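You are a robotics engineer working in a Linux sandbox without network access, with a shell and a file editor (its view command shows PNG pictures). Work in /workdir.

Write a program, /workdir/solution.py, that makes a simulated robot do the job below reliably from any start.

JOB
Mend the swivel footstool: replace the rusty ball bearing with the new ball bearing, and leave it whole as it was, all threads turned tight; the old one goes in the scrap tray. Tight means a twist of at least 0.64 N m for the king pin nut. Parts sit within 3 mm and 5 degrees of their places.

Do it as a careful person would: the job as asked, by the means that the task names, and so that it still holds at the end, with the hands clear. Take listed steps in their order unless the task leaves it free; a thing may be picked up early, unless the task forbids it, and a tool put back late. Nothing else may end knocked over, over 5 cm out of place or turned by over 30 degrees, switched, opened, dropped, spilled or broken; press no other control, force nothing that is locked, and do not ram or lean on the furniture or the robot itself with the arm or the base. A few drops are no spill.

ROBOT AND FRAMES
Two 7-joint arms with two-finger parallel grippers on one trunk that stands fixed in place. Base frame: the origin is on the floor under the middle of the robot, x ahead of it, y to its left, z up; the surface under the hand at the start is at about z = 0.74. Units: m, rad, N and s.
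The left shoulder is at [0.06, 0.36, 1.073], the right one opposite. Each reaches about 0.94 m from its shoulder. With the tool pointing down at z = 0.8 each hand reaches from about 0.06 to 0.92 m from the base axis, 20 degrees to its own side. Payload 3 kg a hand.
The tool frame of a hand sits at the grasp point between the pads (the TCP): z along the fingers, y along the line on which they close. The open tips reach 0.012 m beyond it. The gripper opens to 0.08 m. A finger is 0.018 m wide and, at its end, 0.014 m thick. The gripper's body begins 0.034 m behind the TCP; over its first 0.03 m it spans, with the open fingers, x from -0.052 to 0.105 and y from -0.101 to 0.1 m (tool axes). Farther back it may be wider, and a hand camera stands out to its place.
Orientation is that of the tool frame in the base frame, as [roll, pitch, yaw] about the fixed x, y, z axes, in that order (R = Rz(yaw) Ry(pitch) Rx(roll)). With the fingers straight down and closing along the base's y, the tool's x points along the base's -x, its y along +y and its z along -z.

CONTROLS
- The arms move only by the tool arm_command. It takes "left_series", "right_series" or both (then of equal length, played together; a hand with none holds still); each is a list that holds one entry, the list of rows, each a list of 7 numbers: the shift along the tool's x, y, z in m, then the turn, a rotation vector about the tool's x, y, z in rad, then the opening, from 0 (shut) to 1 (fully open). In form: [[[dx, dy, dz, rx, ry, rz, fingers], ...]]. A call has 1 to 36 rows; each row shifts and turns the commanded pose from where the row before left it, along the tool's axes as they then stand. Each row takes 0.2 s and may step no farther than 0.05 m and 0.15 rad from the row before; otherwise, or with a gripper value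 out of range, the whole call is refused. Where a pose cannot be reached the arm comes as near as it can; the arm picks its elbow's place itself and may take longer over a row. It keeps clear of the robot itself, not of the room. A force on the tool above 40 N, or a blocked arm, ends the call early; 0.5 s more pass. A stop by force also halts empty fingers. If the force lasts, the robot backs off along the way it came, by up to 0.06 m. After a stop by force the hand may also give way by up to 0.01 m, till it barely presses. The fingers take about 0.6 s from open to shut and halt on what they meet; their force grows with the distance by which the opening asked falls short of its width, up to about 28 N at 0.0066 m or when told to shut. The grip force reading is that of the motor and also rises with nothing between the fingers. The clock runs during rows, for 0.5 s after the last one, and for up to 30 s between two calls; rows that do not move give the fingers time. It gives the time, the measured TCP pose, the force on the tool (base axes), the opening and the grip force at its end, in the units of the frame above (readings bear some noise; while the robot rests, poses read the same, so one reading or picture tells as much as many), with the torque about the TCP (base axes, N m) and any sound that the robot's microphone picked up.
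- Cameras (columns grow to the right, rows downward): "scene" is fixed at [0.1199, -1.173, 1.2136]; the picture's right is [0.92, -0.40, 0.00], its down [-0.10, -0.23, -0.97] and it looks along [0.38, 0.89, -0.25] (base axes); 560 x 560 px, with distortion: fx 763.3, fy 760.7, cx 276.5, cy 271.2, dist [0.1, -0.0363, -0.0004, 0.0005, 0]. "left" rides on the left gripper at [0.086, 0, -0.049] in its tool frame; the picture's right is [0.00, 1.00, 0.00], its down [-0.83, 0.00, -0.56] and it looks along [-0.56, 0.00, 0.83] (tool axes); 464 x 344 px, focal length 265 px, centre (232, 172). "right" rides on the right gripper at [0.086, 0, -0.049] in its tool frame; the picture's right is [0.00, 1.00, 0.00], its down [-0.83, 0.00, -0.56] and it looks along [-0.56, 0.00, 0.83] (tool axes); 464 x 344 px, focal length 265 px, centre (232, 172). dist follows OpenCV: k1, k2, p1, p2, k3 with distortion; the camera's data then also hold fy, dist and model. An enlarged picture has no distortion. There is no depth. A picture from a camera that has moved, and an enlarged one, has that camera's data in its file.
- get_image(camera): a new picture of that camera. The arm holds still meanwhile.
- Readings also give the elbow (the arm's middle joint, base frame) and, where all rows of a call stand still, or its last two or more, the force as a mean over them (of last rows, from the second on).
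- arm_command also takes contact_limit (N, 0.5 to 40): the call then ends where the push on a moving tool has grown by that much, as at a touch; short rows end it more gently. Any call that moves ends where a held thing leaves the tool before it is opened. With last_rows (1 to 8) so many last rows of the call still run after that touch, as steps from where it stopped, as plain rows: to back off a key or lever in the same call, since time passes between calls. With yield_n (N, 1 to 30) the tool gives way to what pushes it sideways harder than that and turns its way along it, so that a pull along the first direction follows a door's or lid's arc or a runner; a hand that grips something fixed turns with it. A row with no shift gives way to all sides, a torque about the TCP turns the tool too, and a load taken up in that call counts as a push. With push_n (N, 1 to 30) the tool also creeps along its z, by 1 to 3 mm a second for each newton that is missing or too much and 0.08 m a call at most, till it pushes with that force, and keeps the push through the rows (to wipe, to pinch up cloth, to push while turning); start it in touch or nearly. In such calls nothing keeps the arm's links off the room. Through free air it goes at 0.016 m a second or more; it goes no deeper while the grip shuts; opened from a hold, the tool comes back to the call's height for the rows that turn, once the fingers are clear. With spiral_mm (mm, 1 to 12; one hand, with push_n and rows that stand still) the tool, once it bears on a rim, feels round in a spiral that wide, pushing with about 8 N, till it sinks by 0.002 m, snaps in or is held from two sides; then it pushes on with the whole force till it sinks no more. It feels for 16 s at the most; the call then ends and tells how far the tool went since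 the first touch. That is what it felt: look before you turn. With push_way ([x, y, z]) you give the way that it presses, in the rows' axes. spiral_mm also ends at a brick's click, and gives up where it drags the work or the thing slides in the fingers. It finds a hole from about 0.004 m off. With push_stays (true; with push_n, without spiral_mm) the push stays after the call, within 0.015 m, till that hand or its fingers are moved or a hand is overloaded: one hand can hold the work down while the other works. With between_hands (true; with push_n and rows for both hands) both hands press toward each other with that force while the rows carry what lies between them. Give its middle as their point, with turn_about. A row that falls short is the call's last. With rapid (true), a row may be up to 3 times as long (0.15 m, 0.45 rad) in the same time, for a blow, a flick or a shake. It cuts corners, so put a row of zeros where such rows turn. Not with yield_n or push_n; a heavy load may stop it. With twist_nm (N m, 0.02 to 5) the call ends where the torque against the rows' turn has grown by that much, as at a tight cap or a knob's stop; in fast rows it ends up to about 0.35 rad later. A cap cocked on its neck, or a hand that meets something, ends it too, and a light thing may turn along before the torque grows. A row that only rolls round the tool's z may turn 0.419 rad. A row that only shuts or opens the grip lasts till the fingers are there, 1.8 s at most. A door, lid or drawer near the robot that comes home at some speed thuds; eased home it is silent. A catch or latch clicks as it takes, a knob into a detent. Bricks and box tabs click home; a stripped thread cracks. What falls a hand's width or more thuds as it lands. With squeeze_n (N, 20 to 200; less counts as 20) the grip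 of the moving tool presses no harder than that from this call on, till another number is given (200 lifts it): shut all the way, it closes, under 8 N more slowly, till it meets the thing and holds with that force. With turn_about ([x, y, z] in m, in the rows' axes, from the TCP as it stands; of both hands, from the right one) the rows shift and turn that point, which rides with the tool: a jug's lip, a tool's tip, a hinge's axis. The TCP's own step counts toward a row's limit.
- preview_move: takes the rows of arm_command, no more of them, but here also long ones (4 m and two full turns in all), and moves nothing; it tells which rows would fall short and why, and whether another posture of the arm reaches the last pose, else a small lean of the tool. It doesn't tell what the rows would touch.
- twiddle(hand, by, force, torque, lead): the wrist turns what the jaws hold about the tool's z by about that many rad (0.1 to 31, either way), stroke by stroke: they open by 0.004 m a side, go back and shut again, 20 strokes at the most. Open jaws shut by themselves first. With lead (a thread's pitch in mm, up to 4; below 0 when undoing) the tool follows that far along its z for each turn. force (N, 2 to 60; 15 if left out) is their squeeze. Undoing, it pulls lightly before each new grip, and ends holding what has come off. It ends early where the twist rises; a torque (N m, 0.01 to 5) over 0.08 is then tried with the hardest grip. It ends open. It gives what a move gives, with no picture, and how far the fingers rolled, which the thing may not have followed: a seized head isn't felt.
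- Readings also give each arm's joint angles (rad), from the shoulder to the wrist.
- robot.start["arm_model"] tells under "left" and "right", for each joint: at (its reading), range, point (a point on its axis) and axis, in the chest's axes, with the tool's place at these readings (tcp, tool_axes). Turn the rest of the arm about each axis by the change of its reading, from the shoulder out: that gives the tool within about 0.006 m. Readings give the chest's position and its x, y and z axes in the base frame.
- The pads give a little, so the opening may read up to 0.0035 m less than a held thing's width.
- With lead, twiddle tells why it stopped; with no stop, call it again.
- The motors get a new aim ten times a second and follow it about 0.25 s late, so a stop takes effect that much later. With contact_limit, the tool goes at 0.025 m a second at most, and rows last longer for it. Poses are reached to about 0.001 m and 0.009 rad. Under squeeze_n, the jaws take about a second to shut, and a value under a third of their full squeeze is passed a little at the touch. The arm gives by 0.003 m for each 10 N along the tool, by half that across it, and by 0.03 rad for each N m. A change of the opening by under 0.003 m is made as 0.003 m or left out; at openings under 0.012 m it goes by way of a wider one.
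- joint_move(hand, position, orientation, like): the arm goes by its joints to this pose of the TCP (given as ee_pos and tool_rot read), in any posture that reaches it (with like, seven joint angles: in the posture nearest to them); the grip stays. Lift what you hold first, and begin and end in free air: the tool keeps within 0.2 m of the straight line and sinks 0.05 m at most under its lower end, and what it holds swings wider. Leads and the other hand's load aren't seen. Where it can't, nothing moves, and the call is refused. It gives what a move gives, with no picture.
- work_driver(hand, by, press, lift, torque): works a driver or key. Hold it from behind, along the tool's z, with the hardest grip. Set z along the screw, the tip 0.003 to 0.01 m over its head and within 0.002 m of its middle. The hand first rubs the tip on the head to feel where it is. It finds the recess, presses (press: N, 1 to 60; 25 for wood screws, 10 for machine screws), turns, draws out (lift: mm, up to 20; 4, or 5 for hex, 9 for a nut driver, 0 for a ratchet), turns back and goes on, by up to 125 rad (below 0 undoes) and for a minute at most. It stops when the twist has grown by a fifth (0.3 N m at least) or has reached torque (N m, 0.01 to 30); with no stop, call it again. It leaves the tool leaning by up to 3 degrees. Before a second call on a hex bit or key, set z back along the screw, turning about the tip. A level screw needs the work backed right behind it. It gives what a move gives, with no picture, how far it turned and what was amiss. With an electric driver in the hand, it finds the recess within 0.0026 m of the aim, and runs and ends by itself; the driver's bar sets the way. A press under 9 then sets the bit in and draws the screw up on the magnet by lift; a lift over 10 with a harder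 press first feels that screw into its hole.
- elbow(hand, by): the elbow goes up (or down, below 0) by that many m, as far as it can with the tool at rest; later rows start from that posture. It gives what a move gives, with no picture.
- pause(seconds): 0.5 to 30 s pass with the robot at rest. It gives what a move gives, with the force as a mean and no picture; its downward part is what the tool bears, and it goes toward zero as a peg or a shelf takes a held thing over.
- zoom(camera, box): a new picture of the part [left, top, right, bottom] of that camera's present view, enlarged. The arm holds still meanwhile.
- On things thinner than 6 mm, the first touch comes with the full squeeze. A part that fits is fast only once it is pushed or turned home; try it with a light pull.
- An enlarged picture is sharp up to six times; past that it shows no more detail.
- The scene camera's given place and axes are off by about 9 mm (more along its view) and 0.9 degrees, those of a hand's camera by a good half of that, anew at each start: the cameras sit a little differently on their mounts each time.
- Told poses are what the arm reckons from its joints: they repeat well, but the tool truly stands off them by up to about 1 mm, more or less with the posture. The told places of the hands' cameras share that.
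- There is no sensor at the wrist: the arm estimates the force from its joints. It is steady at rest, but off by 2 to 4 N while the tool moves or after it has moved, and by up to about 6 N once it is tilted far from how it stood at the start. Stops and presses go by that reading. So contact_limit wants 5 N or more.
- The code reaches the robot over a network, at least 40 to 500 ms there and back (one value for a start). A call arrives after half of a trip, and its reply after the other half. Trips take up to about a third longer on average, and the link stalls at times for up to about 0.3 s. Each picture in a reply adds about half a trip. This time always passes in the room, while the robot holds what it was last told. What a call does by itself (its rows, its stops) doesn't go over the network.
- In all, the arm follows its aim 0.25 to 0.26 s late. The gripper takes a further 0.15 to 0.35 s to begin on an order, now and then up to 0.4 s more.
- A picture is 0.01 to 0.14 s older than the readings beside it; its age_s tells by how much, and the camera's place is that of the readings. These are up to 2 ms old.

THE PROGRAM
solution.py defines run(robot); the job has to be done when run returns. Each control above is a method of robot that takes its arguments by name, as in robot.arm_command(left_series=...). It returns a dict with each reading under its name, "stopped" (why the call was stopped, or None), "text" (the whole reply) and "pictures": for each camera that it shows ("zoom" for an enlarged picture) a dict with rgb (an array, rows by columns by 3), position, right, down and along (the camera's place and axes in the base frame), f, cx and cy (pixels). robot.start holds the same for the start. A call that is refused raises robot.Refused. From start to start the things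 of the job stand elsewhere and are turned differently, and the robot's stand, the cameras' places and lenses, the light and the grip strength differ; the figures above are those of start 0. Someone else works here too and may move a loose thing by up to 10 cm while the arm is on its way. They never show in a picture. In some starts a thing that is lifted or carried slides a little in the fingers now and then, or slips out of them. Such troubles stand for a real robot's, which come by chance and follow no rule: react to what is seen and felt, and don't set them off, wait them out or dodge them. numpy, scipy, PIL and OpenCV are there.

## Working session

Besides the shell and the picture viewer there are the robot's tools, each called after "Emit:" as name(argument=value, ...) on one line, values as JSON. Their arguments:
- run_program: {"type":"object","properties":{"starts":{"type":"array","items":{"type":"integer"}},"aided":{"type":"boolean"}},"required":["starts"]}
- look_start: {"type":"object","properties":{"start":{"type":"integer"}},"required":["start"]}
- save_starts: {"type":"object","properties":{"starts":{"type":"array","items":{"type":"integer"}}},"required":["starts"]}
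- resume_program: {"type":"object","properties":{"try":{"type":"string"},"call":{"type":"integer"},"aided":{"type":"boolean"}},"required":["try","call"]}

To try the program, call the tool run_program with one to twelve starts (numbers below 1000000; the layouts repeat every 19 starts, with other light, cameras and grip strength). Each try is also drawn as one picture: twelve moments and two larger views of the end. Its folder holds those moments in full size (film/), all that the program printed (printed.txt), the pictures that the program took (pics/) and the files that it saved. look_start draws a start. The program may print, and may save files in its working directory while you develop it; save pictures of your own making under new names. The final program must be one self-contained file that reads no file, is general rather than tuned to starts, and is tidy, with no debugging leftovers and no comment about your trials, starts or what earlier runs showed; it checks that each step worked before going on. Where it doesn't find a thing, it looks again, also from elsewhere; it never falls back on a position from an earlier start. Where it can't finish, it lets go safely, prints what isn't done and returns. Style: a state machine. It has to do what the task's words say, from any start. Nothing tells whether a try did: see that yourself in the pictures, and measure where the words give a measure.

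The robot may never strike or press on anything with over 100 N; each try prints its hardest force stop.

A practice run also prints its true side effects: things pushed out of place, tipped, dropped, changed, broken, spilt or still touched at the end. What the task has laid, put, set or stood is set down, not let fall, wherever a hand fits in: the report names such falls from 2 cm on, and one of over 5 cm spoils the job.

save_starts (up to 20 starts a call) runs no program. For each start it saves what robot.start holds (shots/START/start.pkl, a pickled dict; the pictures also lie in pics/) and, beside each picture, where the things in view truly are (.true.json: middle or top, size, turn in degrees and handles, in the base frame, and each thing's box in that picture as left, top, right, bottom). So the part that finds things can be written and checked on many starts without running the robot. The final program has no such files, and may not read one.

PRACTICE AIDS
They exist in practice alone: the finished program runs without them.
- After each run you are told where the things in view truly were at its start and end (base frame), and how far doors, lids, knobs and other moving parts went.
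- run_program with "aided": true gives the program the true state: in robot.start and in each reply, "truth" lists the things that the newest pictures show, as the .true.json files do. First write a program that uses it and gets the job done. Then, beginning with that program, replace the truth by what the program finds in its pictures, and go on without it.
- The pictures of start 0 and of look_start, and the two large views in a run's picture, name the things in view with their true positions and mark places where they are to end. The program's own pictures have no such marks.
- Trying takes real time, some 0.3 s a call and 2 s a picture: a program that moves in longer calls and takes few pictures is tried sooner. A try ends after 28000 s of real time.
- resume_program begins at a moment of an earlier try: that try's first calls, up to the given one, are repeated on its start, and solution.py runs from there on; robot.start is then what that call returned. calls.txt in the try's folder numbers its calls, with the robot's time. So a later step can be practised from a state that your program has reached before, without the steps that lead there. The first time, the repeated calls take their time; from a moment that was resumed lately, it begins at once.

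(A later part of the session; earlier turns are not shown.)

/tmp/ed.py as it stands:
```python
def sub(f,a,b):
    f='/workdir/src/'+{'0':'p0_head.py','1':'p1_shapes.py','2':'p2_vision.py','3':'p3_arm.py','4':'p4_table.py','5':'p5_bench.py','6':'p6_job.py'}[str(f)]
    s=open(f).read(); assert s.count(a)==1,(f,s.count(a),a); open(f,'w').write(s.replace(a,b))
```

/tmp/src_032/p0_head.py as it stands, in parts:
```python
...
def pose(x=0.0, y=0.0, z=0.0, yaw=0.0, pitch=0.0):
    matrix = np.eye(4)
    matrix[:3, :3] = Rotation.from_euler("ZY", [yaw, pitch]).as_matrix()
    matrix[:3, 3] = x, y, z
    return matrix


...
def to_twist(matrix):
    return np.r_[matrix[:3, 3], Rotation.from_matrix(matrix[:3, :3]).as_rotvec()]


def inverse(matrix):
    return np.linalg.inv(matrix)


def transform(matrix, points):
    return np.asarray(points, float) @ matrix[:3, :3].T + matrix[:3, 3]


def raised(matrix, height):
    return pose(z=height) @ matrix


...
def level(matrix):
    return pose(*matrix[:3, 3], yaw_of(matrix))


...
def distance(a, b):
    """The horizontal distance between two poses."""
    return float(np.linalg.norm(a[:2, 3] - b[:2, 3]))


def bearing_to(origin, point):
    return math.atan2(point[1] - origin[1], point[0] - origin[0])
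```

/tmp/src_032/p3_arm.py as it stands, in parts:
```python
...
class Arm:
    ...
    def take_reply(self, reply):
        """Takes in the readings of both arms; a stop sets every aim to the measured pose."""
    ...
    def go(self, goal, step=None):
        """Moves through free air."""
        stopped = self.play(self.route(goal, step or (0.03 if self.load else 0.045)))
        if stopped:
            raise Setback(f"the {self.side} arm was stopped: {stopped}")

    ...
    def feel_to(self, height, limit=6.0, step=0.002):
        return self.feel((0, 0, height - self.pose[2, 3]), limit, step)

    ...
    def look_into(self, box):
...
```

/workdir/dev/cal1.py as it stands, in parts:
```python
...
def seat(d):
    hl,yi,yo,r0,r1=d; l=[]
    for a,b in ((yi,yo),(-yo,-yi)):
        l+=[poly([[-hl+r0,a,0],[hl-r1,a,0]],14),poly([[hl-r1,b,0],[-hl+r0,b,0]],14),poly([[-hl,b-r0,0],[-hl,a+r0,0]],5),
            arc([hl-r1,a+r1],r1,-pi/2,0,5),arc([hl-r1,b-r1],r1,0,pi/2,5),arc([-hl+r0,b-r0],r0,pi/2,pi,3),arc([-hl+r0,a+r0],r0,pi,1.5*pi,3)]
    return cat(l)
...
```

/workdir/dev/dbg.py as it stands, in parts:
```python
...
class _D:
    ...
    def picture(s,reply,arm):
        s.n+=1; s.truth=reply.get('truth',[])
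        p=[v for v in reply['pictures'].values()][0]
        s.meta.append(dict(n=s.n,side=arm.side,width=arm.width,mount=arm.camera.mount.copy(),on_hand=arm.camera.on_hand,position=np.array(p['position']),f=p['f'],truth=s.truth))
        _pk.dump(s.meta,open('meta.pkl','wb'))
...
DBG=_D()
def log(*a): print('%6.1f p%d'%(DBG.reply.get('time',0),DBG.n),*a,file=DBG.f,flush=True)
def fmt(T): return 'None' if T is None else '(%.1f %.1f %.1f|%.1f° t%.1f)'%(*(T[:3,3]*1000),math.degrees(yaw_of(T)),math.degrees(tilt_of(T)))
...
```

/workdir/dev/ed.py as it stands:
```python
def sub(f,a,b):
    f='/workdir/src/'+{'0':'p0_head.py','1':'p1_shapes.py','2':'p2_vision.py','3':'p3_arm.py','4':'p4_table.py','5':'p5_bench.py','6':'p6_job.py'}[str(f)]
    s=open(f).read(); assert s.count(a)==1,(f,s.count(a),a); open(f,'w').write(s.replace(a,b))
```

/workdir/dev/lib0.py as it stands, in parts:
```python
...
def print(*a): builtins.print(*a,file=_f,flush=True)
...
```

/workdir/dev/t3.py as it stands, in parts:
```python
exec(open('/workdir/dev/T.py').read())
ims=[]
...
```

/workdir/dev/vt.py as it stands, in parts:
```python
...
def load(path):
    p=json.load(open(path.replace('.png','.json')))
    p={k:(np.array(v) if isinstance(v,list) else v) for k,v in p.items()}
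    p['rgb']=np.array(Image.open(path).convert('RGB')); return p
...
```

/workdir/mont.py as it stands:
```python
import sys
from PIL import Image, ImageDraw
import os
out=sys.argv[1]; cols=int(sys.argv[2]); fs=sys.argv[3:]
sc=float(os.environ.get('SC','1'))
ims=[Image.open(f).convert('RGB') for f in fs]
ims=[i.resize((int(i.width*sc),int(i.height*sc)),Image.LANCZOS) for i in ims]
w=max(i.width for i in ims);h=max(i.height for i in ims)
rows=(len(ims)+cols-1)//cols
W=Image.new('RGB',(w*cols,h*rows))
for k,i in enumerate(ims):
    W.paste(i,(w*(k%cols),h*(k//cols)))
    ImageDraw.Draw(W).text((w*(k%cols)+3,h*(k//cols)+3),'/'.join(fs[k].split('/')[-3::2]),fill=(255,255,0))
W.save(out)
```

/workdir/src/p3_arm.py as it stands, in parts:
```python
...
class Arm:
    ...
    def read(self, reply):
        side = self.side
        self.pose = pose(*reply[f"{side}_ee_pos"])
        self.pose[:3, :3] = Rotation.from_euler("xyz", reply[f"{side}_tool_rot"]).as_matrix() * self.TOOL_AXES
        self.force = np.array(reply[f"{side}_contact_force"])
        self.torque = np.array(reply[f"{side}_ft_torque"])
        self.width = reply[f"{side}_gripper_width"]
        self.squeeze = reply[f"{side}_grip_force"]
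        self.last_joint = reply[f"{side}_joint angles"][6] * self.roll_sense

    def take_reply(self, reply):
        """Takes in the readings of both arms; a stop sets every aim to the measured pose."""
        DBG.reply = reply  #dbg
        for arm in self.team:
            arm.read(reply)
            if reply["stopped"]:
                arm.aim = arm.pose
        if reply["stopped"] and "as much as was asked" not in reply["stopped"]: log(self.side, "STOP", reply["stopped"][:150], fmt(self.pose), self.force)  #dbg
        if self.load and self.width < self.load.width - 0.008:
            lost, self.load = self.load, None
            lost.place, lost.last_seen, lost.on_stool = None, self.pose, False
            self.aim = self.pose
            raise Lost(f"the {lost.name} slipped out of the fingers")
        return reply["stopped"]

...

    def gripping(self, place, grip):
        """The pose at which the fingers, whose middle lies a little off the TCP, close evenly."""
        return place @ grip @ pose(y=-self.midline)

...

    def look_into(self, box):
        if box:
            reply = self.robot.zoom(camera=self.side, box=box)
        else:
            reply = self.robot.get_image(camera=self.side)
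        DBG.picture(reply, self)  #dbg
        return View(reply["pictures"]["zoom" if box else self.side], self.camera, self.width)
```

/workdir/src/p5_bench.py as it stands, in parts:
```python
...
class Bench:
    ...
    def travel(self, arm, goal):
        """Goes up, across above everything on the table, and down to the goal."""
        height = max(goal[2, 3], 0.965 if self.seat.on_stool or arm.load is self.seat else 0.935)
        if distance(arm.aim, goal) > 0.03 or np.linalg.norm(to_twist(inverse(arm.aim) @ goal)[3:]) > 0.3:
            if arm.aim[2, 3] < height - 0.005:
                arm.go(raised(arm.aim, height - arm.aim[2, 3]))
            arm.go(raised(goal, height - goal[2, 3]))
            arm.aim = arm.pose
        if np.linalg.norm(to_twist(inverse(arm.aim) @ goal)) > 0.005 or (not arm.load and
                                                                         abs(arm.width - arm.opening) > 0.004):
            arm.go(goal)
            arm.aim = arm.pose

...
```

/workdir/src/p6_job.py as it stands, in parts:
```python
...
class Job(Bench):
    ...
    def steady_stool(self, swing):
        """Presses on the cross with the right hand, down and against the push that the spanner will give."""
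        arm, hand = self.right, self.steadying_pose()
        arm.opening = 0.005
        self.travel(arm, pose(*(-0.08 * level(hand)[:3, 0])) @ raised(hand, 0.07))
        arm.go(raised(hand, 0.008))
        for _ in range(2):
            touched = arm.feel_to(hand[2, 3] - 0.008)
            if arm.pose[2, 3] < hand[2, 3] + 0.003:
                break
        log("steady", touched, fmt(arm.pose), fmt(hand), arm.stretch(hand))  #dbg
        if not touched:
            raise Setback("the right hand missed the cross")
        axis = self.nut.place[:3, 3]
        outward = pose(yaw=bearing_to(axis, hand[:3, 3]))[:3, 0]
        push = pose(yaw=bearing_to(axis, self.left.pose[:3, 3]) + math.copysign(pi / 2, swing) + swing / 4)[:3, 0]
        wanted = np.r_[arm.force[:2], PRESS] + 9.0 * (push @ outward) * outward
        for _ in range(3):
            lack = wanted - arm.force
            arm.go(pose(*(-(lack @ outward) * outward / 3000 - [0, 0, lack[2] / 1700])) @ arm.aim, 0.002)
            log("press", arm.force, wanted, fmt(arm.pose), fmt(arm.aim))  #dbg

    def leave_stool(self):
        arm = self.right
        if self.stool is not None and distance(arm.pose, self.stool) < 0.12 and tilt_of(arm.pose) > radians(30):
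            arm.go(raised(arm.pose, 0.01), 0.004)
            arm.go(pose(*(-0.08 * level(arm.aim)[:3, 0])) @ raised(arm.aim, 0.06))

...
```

View /workdir/start0/pics/000_scene.png

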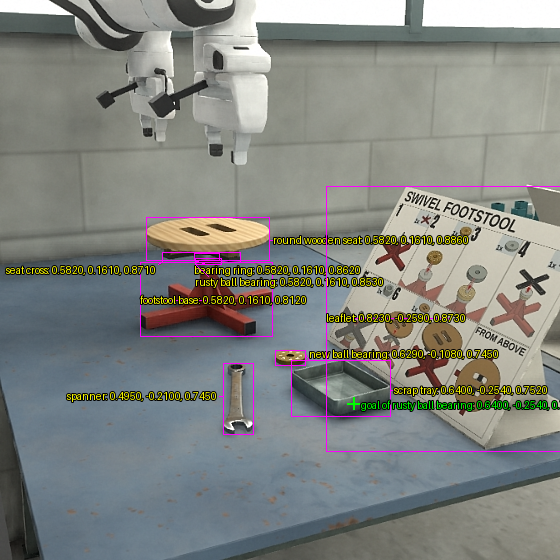

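```bash
cd /workdir && for s in 20 21 26 27 29 36 25; do echo "=== $s"; grep -E "SETBACK|STUCK|SHORT|END" runs/032_start$s/log.txt | cut -c1-200; cat runs/032_start$s/printed.txt | cut -c1-400 | tail -5; done
```

```text
=== 20
1153.8 p107 SETBACK the spanner slipped out of the fingers
1303.0 p192 STUCK the spanner is nowhere to be seen
1309.3 p192 END real 2156
Stopped, since the spanner is nowhere to be seen. Not done: the seat is not back on
=== 21
 294.9 p52 SETBACK the jaw came off the nut
 346.5 p57 SETBACK the jaw did not go onto the nut
 384.0 p62 SETBACK the jaw did not go onto the nut
 423.8 p67 SETBACK the jaw did not go onto the nut
 471.6 p72 SETBACK the jaw did not go onto the nut
 513.3 p77 SETBACK the jaw did not go onto the nut
 537.0 p80 SETBACK the spanner sits badly in the fingers
 629.7 p89 SETBACK the jaw came off the nut
 698.4 p96 SETBACK the jaw came off the nut
1588.5 p156 SETBACK the nut is not yet tight
1588.5 p156 STUCK the spanner cannot be brought to the nut
1619.1 p158 END real 2918
Stopped, since the spanner cannot be brought to the nut. Not done: the nut is not tightened; the seat is not back on
=== 26
 101.1 p24 SETBACK the seat slipped out of the fingers
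 810.0 p78 SETBACK the new bearing slipped out of the fingers
 955.1 p89 SETBACK the cross slipped out of the fingers
 985.9 p93 SETBACK the cross slipped out of the fingers
 997.1 p93 SETBACK the left arm was stopped: stopped in row 10 (left hand): the arm was blocked; the commanded pose is now the measured one
1001.3 p93 SETBACK the left arm was stopped: stopped in row 3 (left hand): the arm was blocked (forearm on something outside); the commanded pose is now the measured one
1002.8 p93 SETBACK the left arm was stopped: stopped in row 3 (left hand): the arm was blocked; the commanded pose is now the measured one
1005.0 p93 SETBACK the left arm was stopped: stopped in row 2 (left hand): the arm was blocked; the commanded pose is now the measured one
1513.2 p127 END real 2389
The footstool is mended.
=== 27
 225.0 p51 SETBACK the jaw did not go onto the nut
 239.6 p54 SETBACK the spanner sits badly in the fingers
 279.9 p59 SETBACK the spanner sits badly in the fingers
 322.4 p64 SETBACK the spanner sits badly in the fingers
 362.2 p69 SETBACK the spanner sits badly in the fingers
 403.5 p74 SETBACK the spanner sits badly in the fingers
 442.9 p79 SETBACK the spanner sits badly in the fingers
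 481.9 p84 SETBACK the spanner sits badly in the fingers
 524.5 p89 SETBACK the spanner sits badly in the fingers
 568.3 p94 SETBACK the spanner sits badly in the fingers
 608.5 p99 SETBACK the spanner sits badly in the fingers
 648.8 p104 SETBACK the spanner sits badly in the fingers
 690.4 p109 SETBACK the spanner sits badly in the fingers
 690.4 p109 STUCK the spanner sits badly in the fingers
 695.0 p109 END real 1063
Stopped, since the spanner sits badly in the fingers. Not done: the rusty bearing is not in the tray; the new bearing is not in the stool; the nut is not tightened; the seat is not back on
=== 29
 485.9 p54 SETBACK the cross slipped out of the fingers
 509.9 p57 SETBACK the ring slipped out of the fingers
 605.0 p69 SETBACK the rusty bearing slipped out of the fingers
 625.2 p73 SETBACK the rusty bearing slipped out of the fingers
 806.1 p92 SETBACK the cross does not go into its place
 830.7 p94 SETBACK the cross does not go into its place
 868.0 p96 SETBACK the cross does not go into its place
 891.5 p98 SETBACK the cross does not go into its place
 926.6 p100 SETBACK the cross does not go into its place
 950.4 p102 SETBACK the cross does not go into its place
 985.7 p104 SETBACK the cross does not go into its place
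1024.9 p107 SETBACK the cross does not go into its place
1066.1 p110 SETBACK the cross does not go into its place
1066.1 p110 STUCK the cross does not go into its place
1091.1 p112 END real 2037
Stopped, since the cross does not go into its place. Not done: the nut is not tightened; the seat is not back on
=== 36
 207.5 p42 SETBACK the jaw did not go onto the nut
 279.1 p49 SHORT right (615.5 251.3 1060.0|47.9° t53.8) (616.0 251.6 1038.6|47.9° t53.7) [0.567, 0.698, 0.234, 1.51, -0.899, 0.023, 0.726]
 279.1 p49 SETBACK the right arm fell short of its way
 280.2 p49 SHORT right (616.0 251.6 1060.0|47.9° t53.7) (615.9 251.8 1038.1|47.9° t53.8) [0.569, 0.7, 0.232, 1.51, -0.899, 0.021, 0.728]
 280.2 p49 SETBACK the right arm fell short of its way
 281.3 p49 SHORT right (615.9 251.8 1060.0|47.9° t53.8) (615.9 251.8 1038.2|47.9° t53.8) [0.567, 0.7, 0.232, 1.51, -0.899, 0.021, 0.728]
 281.3 p49 SETBACK the right arm fell short of its way
 282.4 p49 SHORT right (615.9 251.8 1060.0|47.9° t53.8) (615.9 251.8 1038.2|47.9° t53.8) [0.569, 0.7, 0.232, 1.51, -0.899, 0.021, 0.728]
 282.4 p49 SETBACK the right arm fell short of its way
 283.6 p49 SHORT right (615.9 251.8 1060.0|47.9° t53.8) (615.9 251.8 1038.2|47.9° t53.8) [0.567, 0.7, 0.232, 1.51, -0.899, 0.021, 0.728]
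 283.6 p49 SETBACK the right arm fell short of its way
 284.8 p49 SHORT right (615.9 251.8 1060.0|47.9° t53.8) (615.9 251.8 1038.2|47.9° t53.8) [0.569, 0.7, 0.232, 1.51, -0.899, 0.021, 0.728]
 284.8 p49 SETBACK the right arm fell short of its way
 285.9 p49 SHORT right (615.9 251.8 1060.0|47.9° t53.8) (615.9 251.8 1038.2|47.9° t53.8) [0.567, 0.7, 0.232, 1.51, -0.899, 0.021, 0.728]
 285.9 p49 SETBACK the right arm fell short of its way
 287.0 p49 SHORT right (615.9 251.8 1060.0|47.9° t53.8) (615.9 251.8 1038.2|47.9° t53.8) [0.569, 0.7, 0.232, 1.51, -0.899, 0.021, 0.728]
 287.0 p49 SETBACK the right arm fell short of its way
 288.1 p49 SHORT right (615.9 251.8 1060.0|47.9° t53.8) (615.9 251.8 1038.2|47.9° t53.8) [0.567, 0.7, 0.232, 1.51, -0.899, 0.021, 0.728]
 288.1 p49 SETBACK the right arm fell short of its way
 289.3 p49 SHORT right (615.9 251.8 1060.0|47.9° t53.8) (615.9 251.8 1038.2|47.9° t53.8) [0.567, 0.7, 0.232, 1.51, -0.899, 0.021, 0.728]
 289.3 p49 SETBACK the right arm fell short of its way
 290.4 p49 SHORT right (615.9 251.8 1060.0|47.9° t53.8) (615.9 251.8 1038.2|47.9° t53.8) [0.569, 0.7, 0.232, 1.51, -0.899, 0.021, 0.728]
 290.4 p49 SETBACK the right arm fell short of its way
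 291.7 p49 SHORT right (615.9 251.8 1060.0|47.9° t53.8) (615.9 251.8 1038.2|47.9° t53.8) [0.569, 0.7, 0.232, 1.51, -0.899, 0.021, 0.728]
 291.7 p49 SETBACK the right arm fell short of its way
 291.7 p49 STUCK the right arm fell short of its way
 292.9 p49 SHORT right (615.9 251.8 1060.0|47.9° t53.8) (615.9 251.8 1038.2|47.9° t53.8) [0.569, 0.7, 0.232, 1.51, -0.899, 0.021, 0.728]
 304.9 p49 END real 579
Stopped, since the right arm fell short of its way. Not done: the rusty bearing is not in the tray; the new bearing is not in the stool; the nut is not tightened; the seat is not back on
=== 25
 160.7 p43 SETBACK the spanner slipped out of the fingers
 218.4 p50 SETBACK the spanner sits badly in the fingers
 293.9 p60 SETBACK the nut is still tight
 345.8 p68 SETBACK the nut is still tight
 373.8 p73 SHORT right (508.2 280.9 898.8|55.0° t38.0) (499.6 269.3 909.6|54.9° t37.8) [0.305, 0.88, 0.719, 1.632, -1.346, 0.335, 0.887]
 379.8 p73 SETBACK the right arm fell short of its way
 401.8 p76 SETBACK the spanner sits badly in the fingers
 479.7 p86 SETBACK the jaw came off the nut
 530.2 p93 SETBACK the jaw came off the nut
 556.4 p96 SETBACK the spanner sits badly in the fingers
 637.1 p105 SETBACK the jaw came off the nut
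 987.1 p125 SETBACK the ring slipped out of the fingers
1030.3 p132 SETBACK the new bearing is not where it was
1505.5 p172 END real 2831
The footstool is mended.
```

```bash
cd /workdir && cat dev/T.py; cat pic.py; ls dev; nproc; free -g
```

```text
import sys,glob,json,time,pickle,os
import numpy as np
from PIL import Image
np.set_printoptions(precision=3,suppress=True,linewidth=200)
exec(''.join(open(f).read() for f in sorted(glob.glob('/workdir/src/p[0-9]*.py'))))
def loadpic(path):
    p=json.load(open(path.replace('.png','.json')))
    p={k:(np.array(v) if isinstance(v,list) else v) for k,v in p.items()}
    p['rgb']=np.array(Image.open(path).convert('RGB')); return p
def mkcam(start,hand='left',mount=None):
    s=pickle.load(open(f'/workdir/shots/{start}/start.pkl','rb'))
    H=np.eye(4); H[:3,:3]=Rotation.from_euler('xyz',s[hand+'_tool_rot']).as_matrix()@np.diag([-1,1,-1]); H[:3,3]=s[hand+'_ee_pos']
    c=Camera(s['pictures'][hand],H)
    if mount is not None: c.mount=np.array(mount)
    return c
def fmt(T): 
    return '(%.1f %.1f %.1f | %.1f° tilt %.1f)'%(*(T[:3,3]*1000),math.degrees(yaw_of(T)),math.degrees(tilt_of(T)))
def overlay(view,o,T,sc=1.5,text=''):
    im=view.image.copy(); im[view.open_sight==0]*=[1,0.7,0.7]
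    im=cv2.resize(im.astype(np.uint8),None,fx=sc,fy=sc,interpolation=cv2.INTER_CUBIC)
    for oo,TT in (zip(o,T) if isinstance(o,list) else [(o,T)]):
        for u in view.project(transform(TT,view.facing(oo,TT)[0])):
            if np.abs(u).max()<3000: cv2.circle(im,(int((u[0]*sc-.5)*16),int((u[1]*sc-.5)*16)),16,(0,255,0),-1,cv2.LINE_AA,4)
    cv2.putText(im,text,(3,14),0,0.45,(255,255,0),1,cv2.LINE_AA)
    return im
def rectify(view,T,x0,x1,y0,y1,res,grid=0.01):
    x,y=np.meshgrid(np.arange(x0,x1,res),np.arange(y1,y0,-res))
    im=view.sample(view.project(transform(T,np.dstack([x,y,0*x])))).astype(np.uint8)
    if grid:
        for gx in np.arange(math.ceil(x0/grid),x1/grid):
            for gy in np.arange(math.ceil(y0/grid),y1/grid):
                cv2.circle(im,(int(round((gx*grid-x0)/res)),int(round((y1-gy*grid)/res))),1,(255,0,255) if gx and gy else (0,255,0),-1)
    return im
def sheet(ims,cols,path='/tmp/a.png'):
    h=max(i.shape[0] for i in ims); w=max(i.shape[1] for i in ims); rows=-(-len(ims)//cols)
    S=np.zeros((rows*h,cols*w,3),np.uint8)
    for k,i in enumerate(ims): S[k//cols*h:k//cols*h+i.shape[0],k%cols*w:k%cols*w+i.shape[1]]=i
    Image.fromarray(S).save(path)
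class Run:
    def __init__(s,name):
        s.d=name if os.path.isdir(name) else glob.glob(f'/workdir/runs/{name}*')[0]
        s.meta=pickle.load(open(glob.glob(s.d+'/**/meta.pkl',recursive=True)[0],'rb'))
        fs=[f for f in sorted(glob.glob(s.d+'/pics/*.png'),key=lambda f:int(os.path.basename(f).split('_')[0])) if not os.path.basename(f).startswith('000_')]
        s.fs=fs[-len(s.meta):]
    def view(s,n,mount=None):
        m=s.meta[n-1]; p=loadpic(s.fs[n-1]); assert np.abs(p['position']-m['position']).max()<1e-3,(n,s.fs[n-1])
        c=Camera.__new__(Camera); c.on_hand=m['on_hand']; c.mount=m['mount'] if mount is None else mount; c.focal=264.6; c.centre=np.array([232.,172]); c.size=np.array([464,344]); c.expected_mount=c.mount; c.mount_spread=np.array([0.001]*3+[0.004]*3)
        return View(p,c,m['width'])
    def true(s,name,n=None):
        for m in (s.meta if n is None else [s.meta[n-1]]):
            for t in m['truth']:
                if name in t['name'] and 'centre' in t: return pose(*t['centre'],radians(t['yaw']))
def pics(run,ns,cols=4,sc=0.8):
    r=Run(run); ims=[]
    for n in ns:
        im=cv2.resize(np.array(Image.open(r.fs[n-1]).convert('RGB')),None,fx=sc,fy=sc,interpolation=cv2.INTER_AREA); cv2.putText(im,str(n),(3,16),0,0.55,(255,255,0),1,cv2.LINE_AA); ims.append(im)
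    sheet(ims,cols)
import sys,glob,subprocess,os
d=glob.glob('runs/'+sys.argv[1]+'*')[0]
fs=sorted([f for f in glob.glob(d+'/pics/*.png') if '/000_' not in f],key=lambda f:int(os.path.basename(f).split('_')[0]))
cols=int(sys.argv[2]); sel=[]
for a in sys.argv[3:]:
    if '-' in a: x,y=map(int,a.split('-')); sel+=list(range(x,y+1))
    else: sel.append(int(a))
print(len(fs),[(n,os.path.basename(fs[n-1])) for n in sel])
subprocess.run(['python3','mont.py','/tmp/a.png',str(cols)]+[fs[n-1] for n in sel])
T.py
cal1.py
cal2.py
dbg.py
e1.py
e2.py
ed.py
fit0.py
lib0.py
t1.py
t2.py
t3.py
vt.py
x_elbow.py
x_grip.py
2
               total        used        free      shared  buff/cache   available
Mem:               3           0           3           0           0           3
Swap:              0           0           0
```

```bash
cd /workdir && for s in 26 29 25 20; do echo "=== $s"; grep -B2 -A7 -E "slipped" runs/032_start$s/log.txt | grep -v "tint\|STATE" | cut -c1-190; done
```

```text
=== 26
  96.6 p24 closed on seat 0.0298 45.1 (-0.1 0.4 8.3|-0.2° t0.2) [-1.4  0.7  0.1]
 101.1 p24 left STOP stopped in row 9 (left hand): the held thing left the tool; the commanded pose is now the measured one (583.1 173.0 933.7|-44.1° t0.1) [-0.5  0.6 -1. ]
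 101.1 p24 SETBACK the seat slipped out of the fingers
 104.8 p25 sight left seat (582.5 173.1 909.0|-43.8° t0.2) q1.00 off [-0.7 -0.3 -0. ] TRUE(584 172 886 -44.0° tilt 0)
 109.6 p26 sight left seat (582.4 173.3 909.2|-43.7° t0.2) q0.99 off [-0.1  0.2  0.3] TRUE(584 172 886 -44.0° tilt 0)
 118.8 p26 lowered False -0.1
 120.8 p26 closed on seat 0.0298 44.8 (-0.2 -0.6 8.1|-0.0° t0.1) [-1.5 -0.3  0. ]
 132.9 p27 grip seat (-0.9 0.3 8.2|0.2° t0.2) q0.73 slide [-0.8  0.9  0. ] -0.0° w 0.0298 TRUE(537 469 802 13.0° tilt 0)
--
 805.8 p78 closed on new bearing 0.0493 45.4 (-0.7 0.6 -3.5|0.4° t0.1) [-0.3  1.2  1.3]
 810.0 p78 left STOP stopped in row 4 (left hand): the held thing left the tool; the commanded pose is now the measured one (688.5 -75.7 865.1|-30.3° t0.2) [ 0.   1.4 -0.3]
 810.0 p78 SETBACK the new bearing slipped out of the fingers
 825.4 p80 sight right new bearing (687.9 -78.6 748.6|-0.0° t0.2) q0.98 off [ 0.1 -0.3 -0.4] TRUE(689 -79 745 -119.0° tilt 0)
 838.5 p81 sight left new bearing (687.2 -77.9 749.3|-30.0° t0.1) q0.99 off [-0.7  0.7  0.3] TRUE(689 -79 745 -119.0° tilt 0)
 844.7 p81 lowered True -1.4
--
 947.1 p89 closed on cross 0.0515 44.7 (0.4 1.0 -5.0|-45.0° t0.1) [-0.8  0.5  0.6]
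 955.1 p89 left STOP stopped in row 10 (left hand): the held thing left the tool; the commanded pose is now the measured one (581.7 172.6 949.6|0.1° t0.4) [-0.5  0.9 -2.1]
 955.1 p89 SETBACK the cross slipped out of the fingers
 959.9 p90 sight left cross (572.0 172.6 874.8|70.5° t0.4) q0.28 off [-10.3  -0.7  -0.5] TRUE(526 -13 744 18.0° tilt 180)
 965.4 p92 sight left cross (523.7 -13.1 747.9|18.0° t0.1) q0.92 off [ 0.9 -0.6 -0.1] TRUE(526 -13 744 18.0° tilt 180)
 972.9 p93 sight left cross (524.2 -12.1 748.7|18.1° t0.2) q0.90 off [0.5 1.  0.7] TRUE(526 -13 744 18.0° tilt 180)
 979.6 p93 lowered True -1.4
 983.4 p93 closed on cross 0.0515 44.8 (-0.5 0.3 -4.5|-45.4° t0.3) [ 0.5  2.3 -0.7]
 985.9 p93 left STOP stopped in row 8 (left hand): the held thing left the tool; the commanded pose is now the measured one (524.4 -12.2 779.0|63.3° t0.6) [-0.6  0.1 -0.9]
 985.9 p93 SETBACK the cross slipped out of the fingers
 997.1 p93 left STOP stopped in row 10 (left hand): the arm was blocked; the commanded pose is now the measured one (403.4 319.1 1054.4|16.1° t0.4) [-0.1  1.7 -0.6]
 997.1 p93 SETBACK the left arm was stopped: stopped in row 10 (left hand): the arm was blocked; the commanded pose is now the measured one
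1001.3 p93 left STOP stopped in row 3 (left hand): the arm was blocked (forearm on something outside); the commanded pose is now the measured one (394.6 343.2 1058.5|12.8° t0.6) [-0.1 -0.5 -
1001.3 p93 SETBACK the left arm was stopped: stopped in row 3 (left hand): the arm was blocked (forearm on something outside); the commanded pose is now the measured one
=== 29
 479.1 p54 closed on cross 0.0512 34.3 (-0.1 1.1 -4.3|-135.1° t0.4) [ 6.1 -1.   1.9]
 485.9 p54 left STOP stopped in row 10 (left hand): the held thing left the tool; the commanded pose is now the measured one (481.7 105.8 933.9|-30.0° t0.8) [ 2.5 -0.2  1.4]
 485.9 p54 SETBACK the cross slipped out of the fingers
 489.1 p56 sight left cross (488.8 139.1 754.8|14.4° t3.8) q0.80 off [-0.6 -0.2  6.8] TRUE(490 138 749 -166.0° tilt 4)
 492.8 p57 sight left ring (636.7 355.1 868.3|6.0° t0.1) q0.89 off [-0.9  0.6  1.2] TRUE(638 354 862 -122.0° tilt 0)
 497.7 p57 lowered False -0.8
 499.6 p57 closed on ring 0.0551 34.1 (0.1 1.5 -3.4|0.0° t0.1) [2.3 1.6 0.5]
 509.9 p57 left STOP stopped in row 5 (left hand): the held thing left the tool; the commanded pose is now the measured one (415.6 -9.8 805.0|-46.3° t0.2) [1.5 1.9 1.4]
 509.9 p57 SETBACK the ring slipped out of the fingers
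 521.4 p59 sight right ring (409.1 -13.5 756.9|-0.0° t0.2) q1.00 off [-1.1 -1.5  7.9] TRUE(415 -12 744 179.0° tilt 0)
 530.9 p60 sight left rusty bearing (636.7 355.2 858.1|5.9° t0.1) q0.83 off [-0.8  0.7  1. ] TRUE(638 354 853 -120.0° tilt 0)
 538.0 p60 lowered False -0.4
--
 599.2 p69 closed on rusty bearing 0.0489 33.7 (0.1 -0.2 -2.4|-0.0° t0.2) [-0.6  0.7  0. ]
 605.0 p69 right STOP stopped in row 4 (right hand): the held thing left the tool; the commanded pose is now the measured one (551.2 -122.8 934.4|12.4° t0.1) [1.1 0.9 0.2]
 605.0 p69 SETBACK the rusty bearing slipped out of the fingers
 608.4 p71 sight right rusty bearing (696.6 82.6 750.8|-0.0° t0.0) q1.00 off [-1.4 -1.4  1.8] TRUE(517 -128 745 -175.0° tilt 0)
 608.4 p72 sight right rusty bearing (517.3 -126.8 750.2|-0.0° t0.1) q1.00 off [-0.4 -0.9  1.2] TRUE(517 -128 745 -175.0° tilt 0)
 612.6 p73 sight right rusty bearing (516.4 -127.2 750.9|30.0° t0.2) q1.00 off [-0.9 -0.4  1.9] TRUE(517 -128 745 -175.0° tilt 0)
--
 620.9 p73 closed on rusty bearing 0.0491 34.1 (-1.1 0.0 -2.5|0.1° t0.1) [0.5 1.2 0.2]
 625.2 p73 right STOP stopped in row 7 (right hand): the held thing left the tool; the commanded pose is now the measured one (516.3 -127.3 935.0|29.9° t0.3) [1.4 1.5 0.4]
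 625.2 p73 SETBACK the rusty bearing slipped out of the fingers
 628.4 p75 sight right rusty bearing (696.3 83.2 751.0|-0.0° t0.0) q1.00 off [-0.2 -1.   2. ] TRUE(514 -127 745 -165.0° tilt 0)
 628.4 p76 sight right rusty bearing (414.9 -13.5 755.7|-0.0° t0.7) q0.38 off [ 2.  -3.2  6.7] TRUE(514 -127 745 -165.0° tilt 0)
 628.4 p77 sight right rusty bearing (514.3 -126.1 750.4|-0.0° t0.2) q1.00 off [-0.1 -0.2  1.4] TRUE(514 -127 745 -165.0° tilt 0)
=== 25
 155.2 p43 closed on spanner 0.0181 33.3 (-66.7 -1.9 -7.4|-180.0° t0.2) [ 0.9  1.4 -0.6]
 160.7 p43 right STOP stopped in row 5 (right hand): the held thing left the tool; the commanded pose is now the measured one (416.0 0.2 935.2|132.4° t0.4) [ 0.6  0.4 -0.6]
 160.7 p43 SETBACK the spanner slipped out of the fingers
 170.4 p45 sight left spanner (480.2 -66.2 748.0|-56.6° t0.7) q0.97 off [-0.3  0.5  1.6] TRUE(428 12 745 -56.0° tilt 1)
 175.0 p46 sight left cross (578.3 329.5 876.1|-36.7° t0.1) q0.88 off [-0.1 -0.6  0.4] TRUE(578 332 871 -37.0° tilt 0)
 183.3 p47 sight left spanner (479.8 -66.1 747.9|-56.2° t0.2) q0.80 off [-0.4  0.1  1.5] TRUE(428 12 745 -56.0° tilt 1)
 188.6 p47 lowered True -2.6
 191.1 p47 closed on spanner 0.0182 32.5 (-66.4 -3.7 -5.2|179.9° t0.1) [ 1.5 -0.5 -1.4]
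--
 978.5 p125 closed on ring 0.0539 32.9 (-0.3 -1.7 -4.0|0.1° t0.2) [ 0.6 -0.7 -1.9]
 987.1 p125 left STOP stopped in row 4 (left hand): the held thing left the tool; the commanded pose is now the measured one (805.0 258.7 840.9|-7.8° t0.5) [ 1.6 -0.6 -3.1]
 987.1 p125 SETBACK the ring slipped out of the fingers
 993.5 p127 sight left ring (798.5 257.3 750.7|-0.0° t0.1) q0.93 off [-0.8 -0.1  1.7] TRUE(799 259 744 -23.0° tilt 0)
 997.0 p128 sight left rusty bearing (547.4 344.9 858.1|-6.9° t0.1) q0.78 off [-0.8  0.8  1.1] TRUE(548 347 853 -24.0° tilt 0)
1003.2 p128 lowered False -0.1
=== 20
1130.2 p107 jaw offset [ 1.93 -0.25  2.46] turn -2.5
1153.8 p107 SETBACK the spanner slipped out of the fingers
1162.5 p109 sight left spanner (337.8 32.7 743.6|161.1° t0.2) q0.37 off [ 1.   1.9 -2.8] TRUE(428 14 756 -11.0° tilt 90)
1162.5 p110 sight left spanner (625.0 254.2 742.5|2.8° t0.6) q0.36 off [-5.5 -6.5 -3.9] TRUE(428 14 756 -11.0° tilt 90)
1162.5 p111 sight left spanner (508.8 -11.4 743.9|-12.5° t0.3) q0.45 off [-11.3  -3.6  -2.5] TRUE(428 14 756 -11.0° tilt 90)
1162.5 p112 sight left spanner (334.8 27.3 741.1|164.7° t0.3) q0.36 off [-10.4  10.1  -5.3] TRUE(428 14 756 -11.0° tilt 90)
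1168.4 p114 sight left spanner (352.1 16.0 745.0|168.8° t0.5) q0.35 off [ 0.4  0.5 -1.4] TRUE(428 14 756 -11.0° tilt 90)
1168.4 p115 sight left spanner (507.8 -12.2 748.2|-12.9° t0.2) q0.42 off [3.1 9.1 1.8] TRUE(428 14 756 -11.0° tilt 90)
```

```bash
cd /workdir && python3 - <<'E'
from PIL import Image
im=Image.open('runs/032_start22/film.png'); print(im.size)
import glob; print(sorted(glob.glob('runs/032_start22/film/*')))
E
python3 pic.py 032_start22 3 27 36 82 11 13 15
```

```text
(1280, 1000)
['runs/032_start22/film/00_0s.png', 'runs/032_start22/film/01_33s.png', 'runs/032_start22/film/02_59s.png', 'runs/032_start22/film/03_96s.png', 'runs/032_start22/film/04_140s.png', 'runs/032_start22/film/05_179s.png', 'runs/032_start22/film/06_249s.png', 'runs/032_start22/film/07_399s.png', 'runs/032_start22/film/08_600s.png', 'runs/032_start22/film/09_841s.png', 'runs/032_start22/film/10_959s.png', 'runs/032_start22/film/11_1075s.png']
116 [(27, '083_zoom.png'), (36, '109_zoom.png'), (82, '394_zoom.png'), (11, '029_left.png'), (13, '035_left.png'), (15, '038_left.png')]
```

View /tmp/a.png

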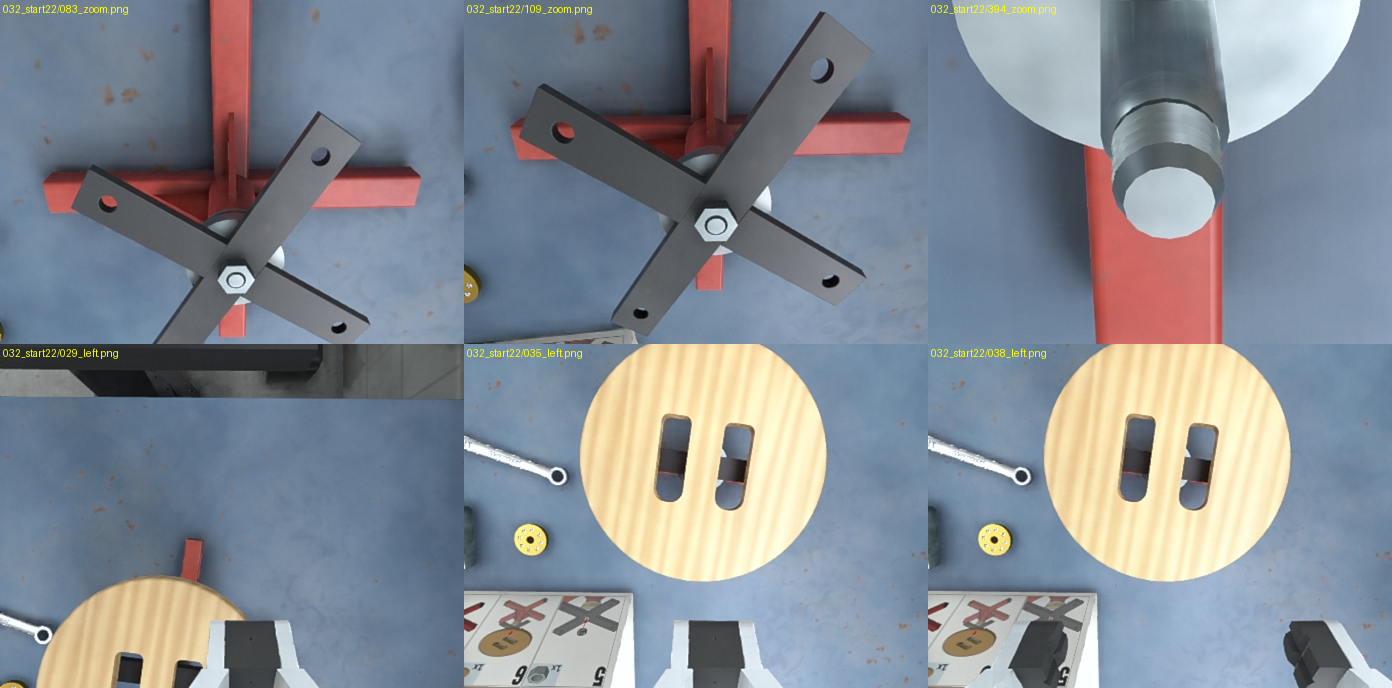

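```bash
cd /workdir && cat > /tmp/e1.py <<'E'
import sys; sys.path.insert(0,'/workdir/dev')
from ed import sub
# 1 stale pose
sub(3,'''    def look_into(self, box):
        if box:
            reply = self.robot.zoom(camera=self.side, box=box)
        else:
            reply = self.robot.get_image(camera=self.side)
        DBG.picture(reply, self)  #dbg
        return''','''    def look_into(self, box):
        """A picture of this part of the view, taken again if the hand had not yet come to rest."""
        for _ in range(3):
            before = self.pose
            reply = self.robot.zoom(camera=self.side, box=box) if box else self.robot.get_image(camera=self.side)
            DBG.picture(reply, self)  #dbg
            self.take_reply(reply)
            if np.linalg.norm((self.pose - before)[:3, 3]) < 0.0008:
                break
        return''')
# 6 elbow
sub(3,'''        self.last_joint = reply[f"{side}_joint angles"][6] * self.roll_sense
''','''        self.last_joint = reply[f"{side}_joint angles"][6] * self.roll_sense
        self.elbow = np.array(reply[f"{side}_elbow"])
''')
sub(3,'''        if self.load and self.width < self.load.width - 0.008:''','''        if abs(self.elbow_aside()) > 0.085: log("ELBOW", self.side, "%.3f" % self.elbow_aside(), fmt(self.pose), reply[self.side + "_joint angles"])  #dbg
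        if self.load and self.width < self.load.width - 0.008:''')
sub(3,'''    def gripping(self, place, grip):''','''    def elbow_aside(self):
        """How far the elbow stands to the left of the upright plane through shoulder and wrist."""
        wrist = transform(self.pose, (0, 0, self.WRIST_BEHIND))
        return (self.elbow - self.shoulder) @ pose(yaw=bearing_to(self.shoulder, wrist))[:3, 1]

    def raise_elbow(self):
        """Brings the elbow back on top if it has swung out, where it could meet the room."""
        if abs(self.elbow_aside()) > 0.12:
            self.take_reply(self.robot.elbow(hand=self.side, by=0.3))
            self.aim = self.pose

    def gripping(self, place, grip):''')
# 5 travel
sub(5,'''        height = max(goal[2, 3], 0.965 if self.seat.on_stool or arm.load is self.seat else 0.935)
        if distance(arm.aim, goal) > 0.03 or np.linalg.norm(to_twist(inverse(arm.aim) @ goal)[3:]) > 0.3:
            if arm.aim[2, 3] < height - 0.005:
                arm.go(raised(arm.aim, height - arm.aim[2, 3]))
            arm.go(raised(goal, height - goal[2, 3]))
            arm.aim = arm.pose
''','''        height = 0.965 if self.seat.on_stool or arm.load is self.seat else 0.935
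        if distance(arm.aim, goal) > 0.03 or np.linalg.norm(to_twist(inverse(arm.aim) @ goal)[3:]) > 0.3:
            if arm.aim[2, 3] < height - 0.005:
                arm.go(raised(arm.aim, height - arm.aim[2, 3]))
            arm.raise_elbow()
            arm.go(raised(goal, max(0.0, height - goal[2, 3])))
            arm.aim = arm.pose
''')
sub(6,'''            touched = arm.feel_to(hand[2, 3] - 0.008)
            if arm.pose[2, 3] < hand[2, 3] + 0.003:''','''            touched = arm.feel_to(hand[2, 3] - 0.014)
            if arm.pose[2, 3] < hand[2, 3] + 0.003:''')
sub(6,'''            arm.go(pose(*(-0.08 * level(arm.aim)[:3, 0])) @ raised(arm.aim, 0.06))''','''            arm.go(pose(*(-0.15 * level(arm.aim)[:3, 0])) @ raised(arm.aim, 0.07))''')
E
python3 /tmp/e1.py; grep -n "strokes\|twists\|SETBACK\|jaw offset" runs/032_start21/log.txt | cut -c1-200 | tail -12; grep -n "grip spanner\|closed on spanner" runs/032_start27/log.txt | cut -c1-170 | head -14; grep -h "closed on seat" runs/032_*/log.txt | cut -c1-60
```

```text
215: 698.4 p96 strokes [(10, 46, 20)]
218: 706.1 p98 strokes [(14, -14, 45), (10, 46, 20)]
224: 725.3 p101 jaw offset [ 0.23  1.43 -0.51] turn 0.4
229: 758.7 p101 twists [0.   0.28 0.32 0.24 0.18 0.17 0.25 0.21 0.36 0.26 0.25 0.33 0.25 0.27 0.28] to 45.0° right [ 2.3 -1.1 30.6] widths [0.  0.  0.  0.  0.  0.  0.  0.  0.2 0.2 0.2 0.2 0.2 0.2]
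233: 760.1 p103 jaw offset [1.33 3.07 2.6 ] turn 1.9
357:1531.9 p149 strokes [(8, 20, -18)]
360:1538.8 p151 strokes [(7, 21, -15)]
366:1554.3 p154 jaw offset [-1.55  2.49  0.26] turn -1.3
371:1578.2 p154 twists [0.   0.66 0.92 0.74 0.76 0.99 1.06 1.02] to 15.0° right [ 1.4  1.8 31.3] widths [-0.2 -0.2 -0.2  0.   0.   0.   0. ]
375:1579.6 p156 jaw offset [1.02 2.61 2.66] turn -1.7
376:1588.5 p156 SETBACK the nut is not yet tight
379:1588.5 p156 strokes []
46: 158.9 p43 closed on spanner 0.0182 23.5 (-65.9 -2.0 -7.8|179.9° t0.1) [ 1.9  0.  -0.2]
47: 168.7 p44 grip spanner (-62.6 -4.3 9.4|-179.8° t15.8) q1.00 slide [ 2.9 -2.  -1.2] 15.9° w 0.0182 TRUE(398 -11 775 47.0° tilt 16)
52: 198.1 p46 closed on spanner 0.0182 23.7 (-65.5 -2.5 -5.5|-179.8° t0.2) [-0.8  1.  -1. ]
55: 208.2 p47 grip spanner (-68.6 -3.2 -4.7|179.9° t1.3) q0.98 slide [-3.3 -1.   2.1] -1.1° w 0.0181 TRUE(663 277 913 -148.0° tilt 2)
58: 209.7 p49 grip spanner (-65.8 -3.0 10.7|179.7° t14.7) q0.98 slide [ 1.5  0.1 -3.6] 15.9° w 0.0182 TRUE(682 297 887 -148.0° tilt 15)
61: 220.9 p50 grip spanner (-61.6 -3.0 20.7|179.6° t25.6) q0.97 slide [ 0.9 -0.2 -2.3] 11.0° w 0.0182 TRUE(666 279 875 -149.0° tilt 9)
69: 225.9 p52 grip spanner (-61.5 -3.1 20.9|179.6° t25.8) q0.98 slide [ 1.  -0.1 -2.4] 11.2° w 0.0182 TRUE(665 279 905 -149.0° tilt 9)
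70: 231.7 p53 grip spanner (-58.4 -2.7 25.1|179.8° t31.2) q0.97 slide [ 0.8  0.4 -1.4] 5.4° w 0.0182 TRUE(807 471 782 -171.0° tilt 5)
79: 257.2 p56 closed on spanner 0.0182 24.5 (-66.1 -2.6 -7.6|-180.0° t0.0) [-1.7  0.7 -0.3]
82: 264.8 p57 grip spanner (-55.0 -6.0 11.6|179.7° t26.8) q0.53 slide [  7.5  -3.8 -11.4] 26.8° w 0.0184 TRUE(662 277 898 -148.0° tilt 29)
83: 270.3 p58 grip spanner (-45.9 -1.0 20.7|179.5° t43.1) q0.94 slide [ 3.6  4.9 -5.9] 16.4° w 0.0184 TRUE(806 471 780 -171.0° tilt 15)
92: 300.8 p61 closed on spanner 0.0184 23.5 (-66.0 -2.2 -6.8|179.7° t0.1) [-0.8 -0.1  0.6]
95: 308.1 p62 grip spanner (-66.9 -2.8 -40.6|-179.9° t21.5) q0.39 slide [ -8.   -0.2 -10.2] -21.4° w 0.0184 TRUE(663 277 895 -148.0° tilt 32)
96: 313.6 p63 grip spanner (-62.2 -3.0 10.6|179.5° t16.3) q0.99 slide [ 3.1 -1.  -1.5] 16.4° w 0.0184 TRUE(802 472 775 -171.0° tilt 16)
  85.2 p24 closed on seat 0.03 45.0 (0.4 -0.1 8.6|0.2° t0.3)
  84.3 p24 closed on seat 0.0301 33.9 (0.1 -0.2 8.1|0.0° t0.
  67.0 p24 closed on seat 0.03 37.1 (0.6 -0.3 8.2|0.1° t0.1)
1048.0 p114 closed on seat 0.03 37.1 (-0.5 -1.3 10.0|0.1° t0
  89.7 p24 closed on seat 0.03 25.8 (-0.5 0.0 8.6|-0.1° t0.1
1266.1 p117 closed on seat 0.03 26.0 (0.1 1.9 9.2|0.2° t0.3)
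  98.4 p36 closed on seat 0.0299 35.6 (-0.6 -0.4 8.6|0.2° t0
1193.0 p128 closed on seat 0.0299 35.7 (0.3 -1.2 7.5|0.0° t0
  70.1 p24 closed on seat 0.0299 33.0 (-0.2 -0.0 8.5|0.2° t0
1479.2 p170 closed on seat 0.0299 32.5 (-0.7 -2.0 9.0|0.1° t
  96.6 p24 closed on seat 0.0298 45.1 (-0.1 0.4 8.3|-0.2° t0
 120.8 p26 closed on seat 0.0298 44.8 (-0.2 -0.6 8.1|-0.0° t
1482.3 p125 closed on seat 0.0298 45.1 (-0.6 -0.3 8.6|-0.1° 
  70.3 p24 closed on seat 0.03 24.4 (-0.1 -0.2 7.7|0.0° t0.2
  72.3 p24 closed on seat 0.0299 33.7 (0.2 0.4 8.8|179.9° t0
  89.4 p24 closed on seat 0.0299 39.0 (0.2 -0.5 8.8|-0.0° t0
1409.0 p124 closed on seat 0.0299 39.2 (-0.5 0.8 8.2|0.0° t0
  89.7 p24 closed on seat 0.0299 31.0 (0.1 -0.2 8.3|-0.0° t0
  91.8 p24 closed on seat 0.0299 26.1 (-0.2 0.2 8.2|0.1° t0.
1322.8 p117 closed on seat 0.0299 26.1 (-0.4 -1.2 8.1|0.2° t
```

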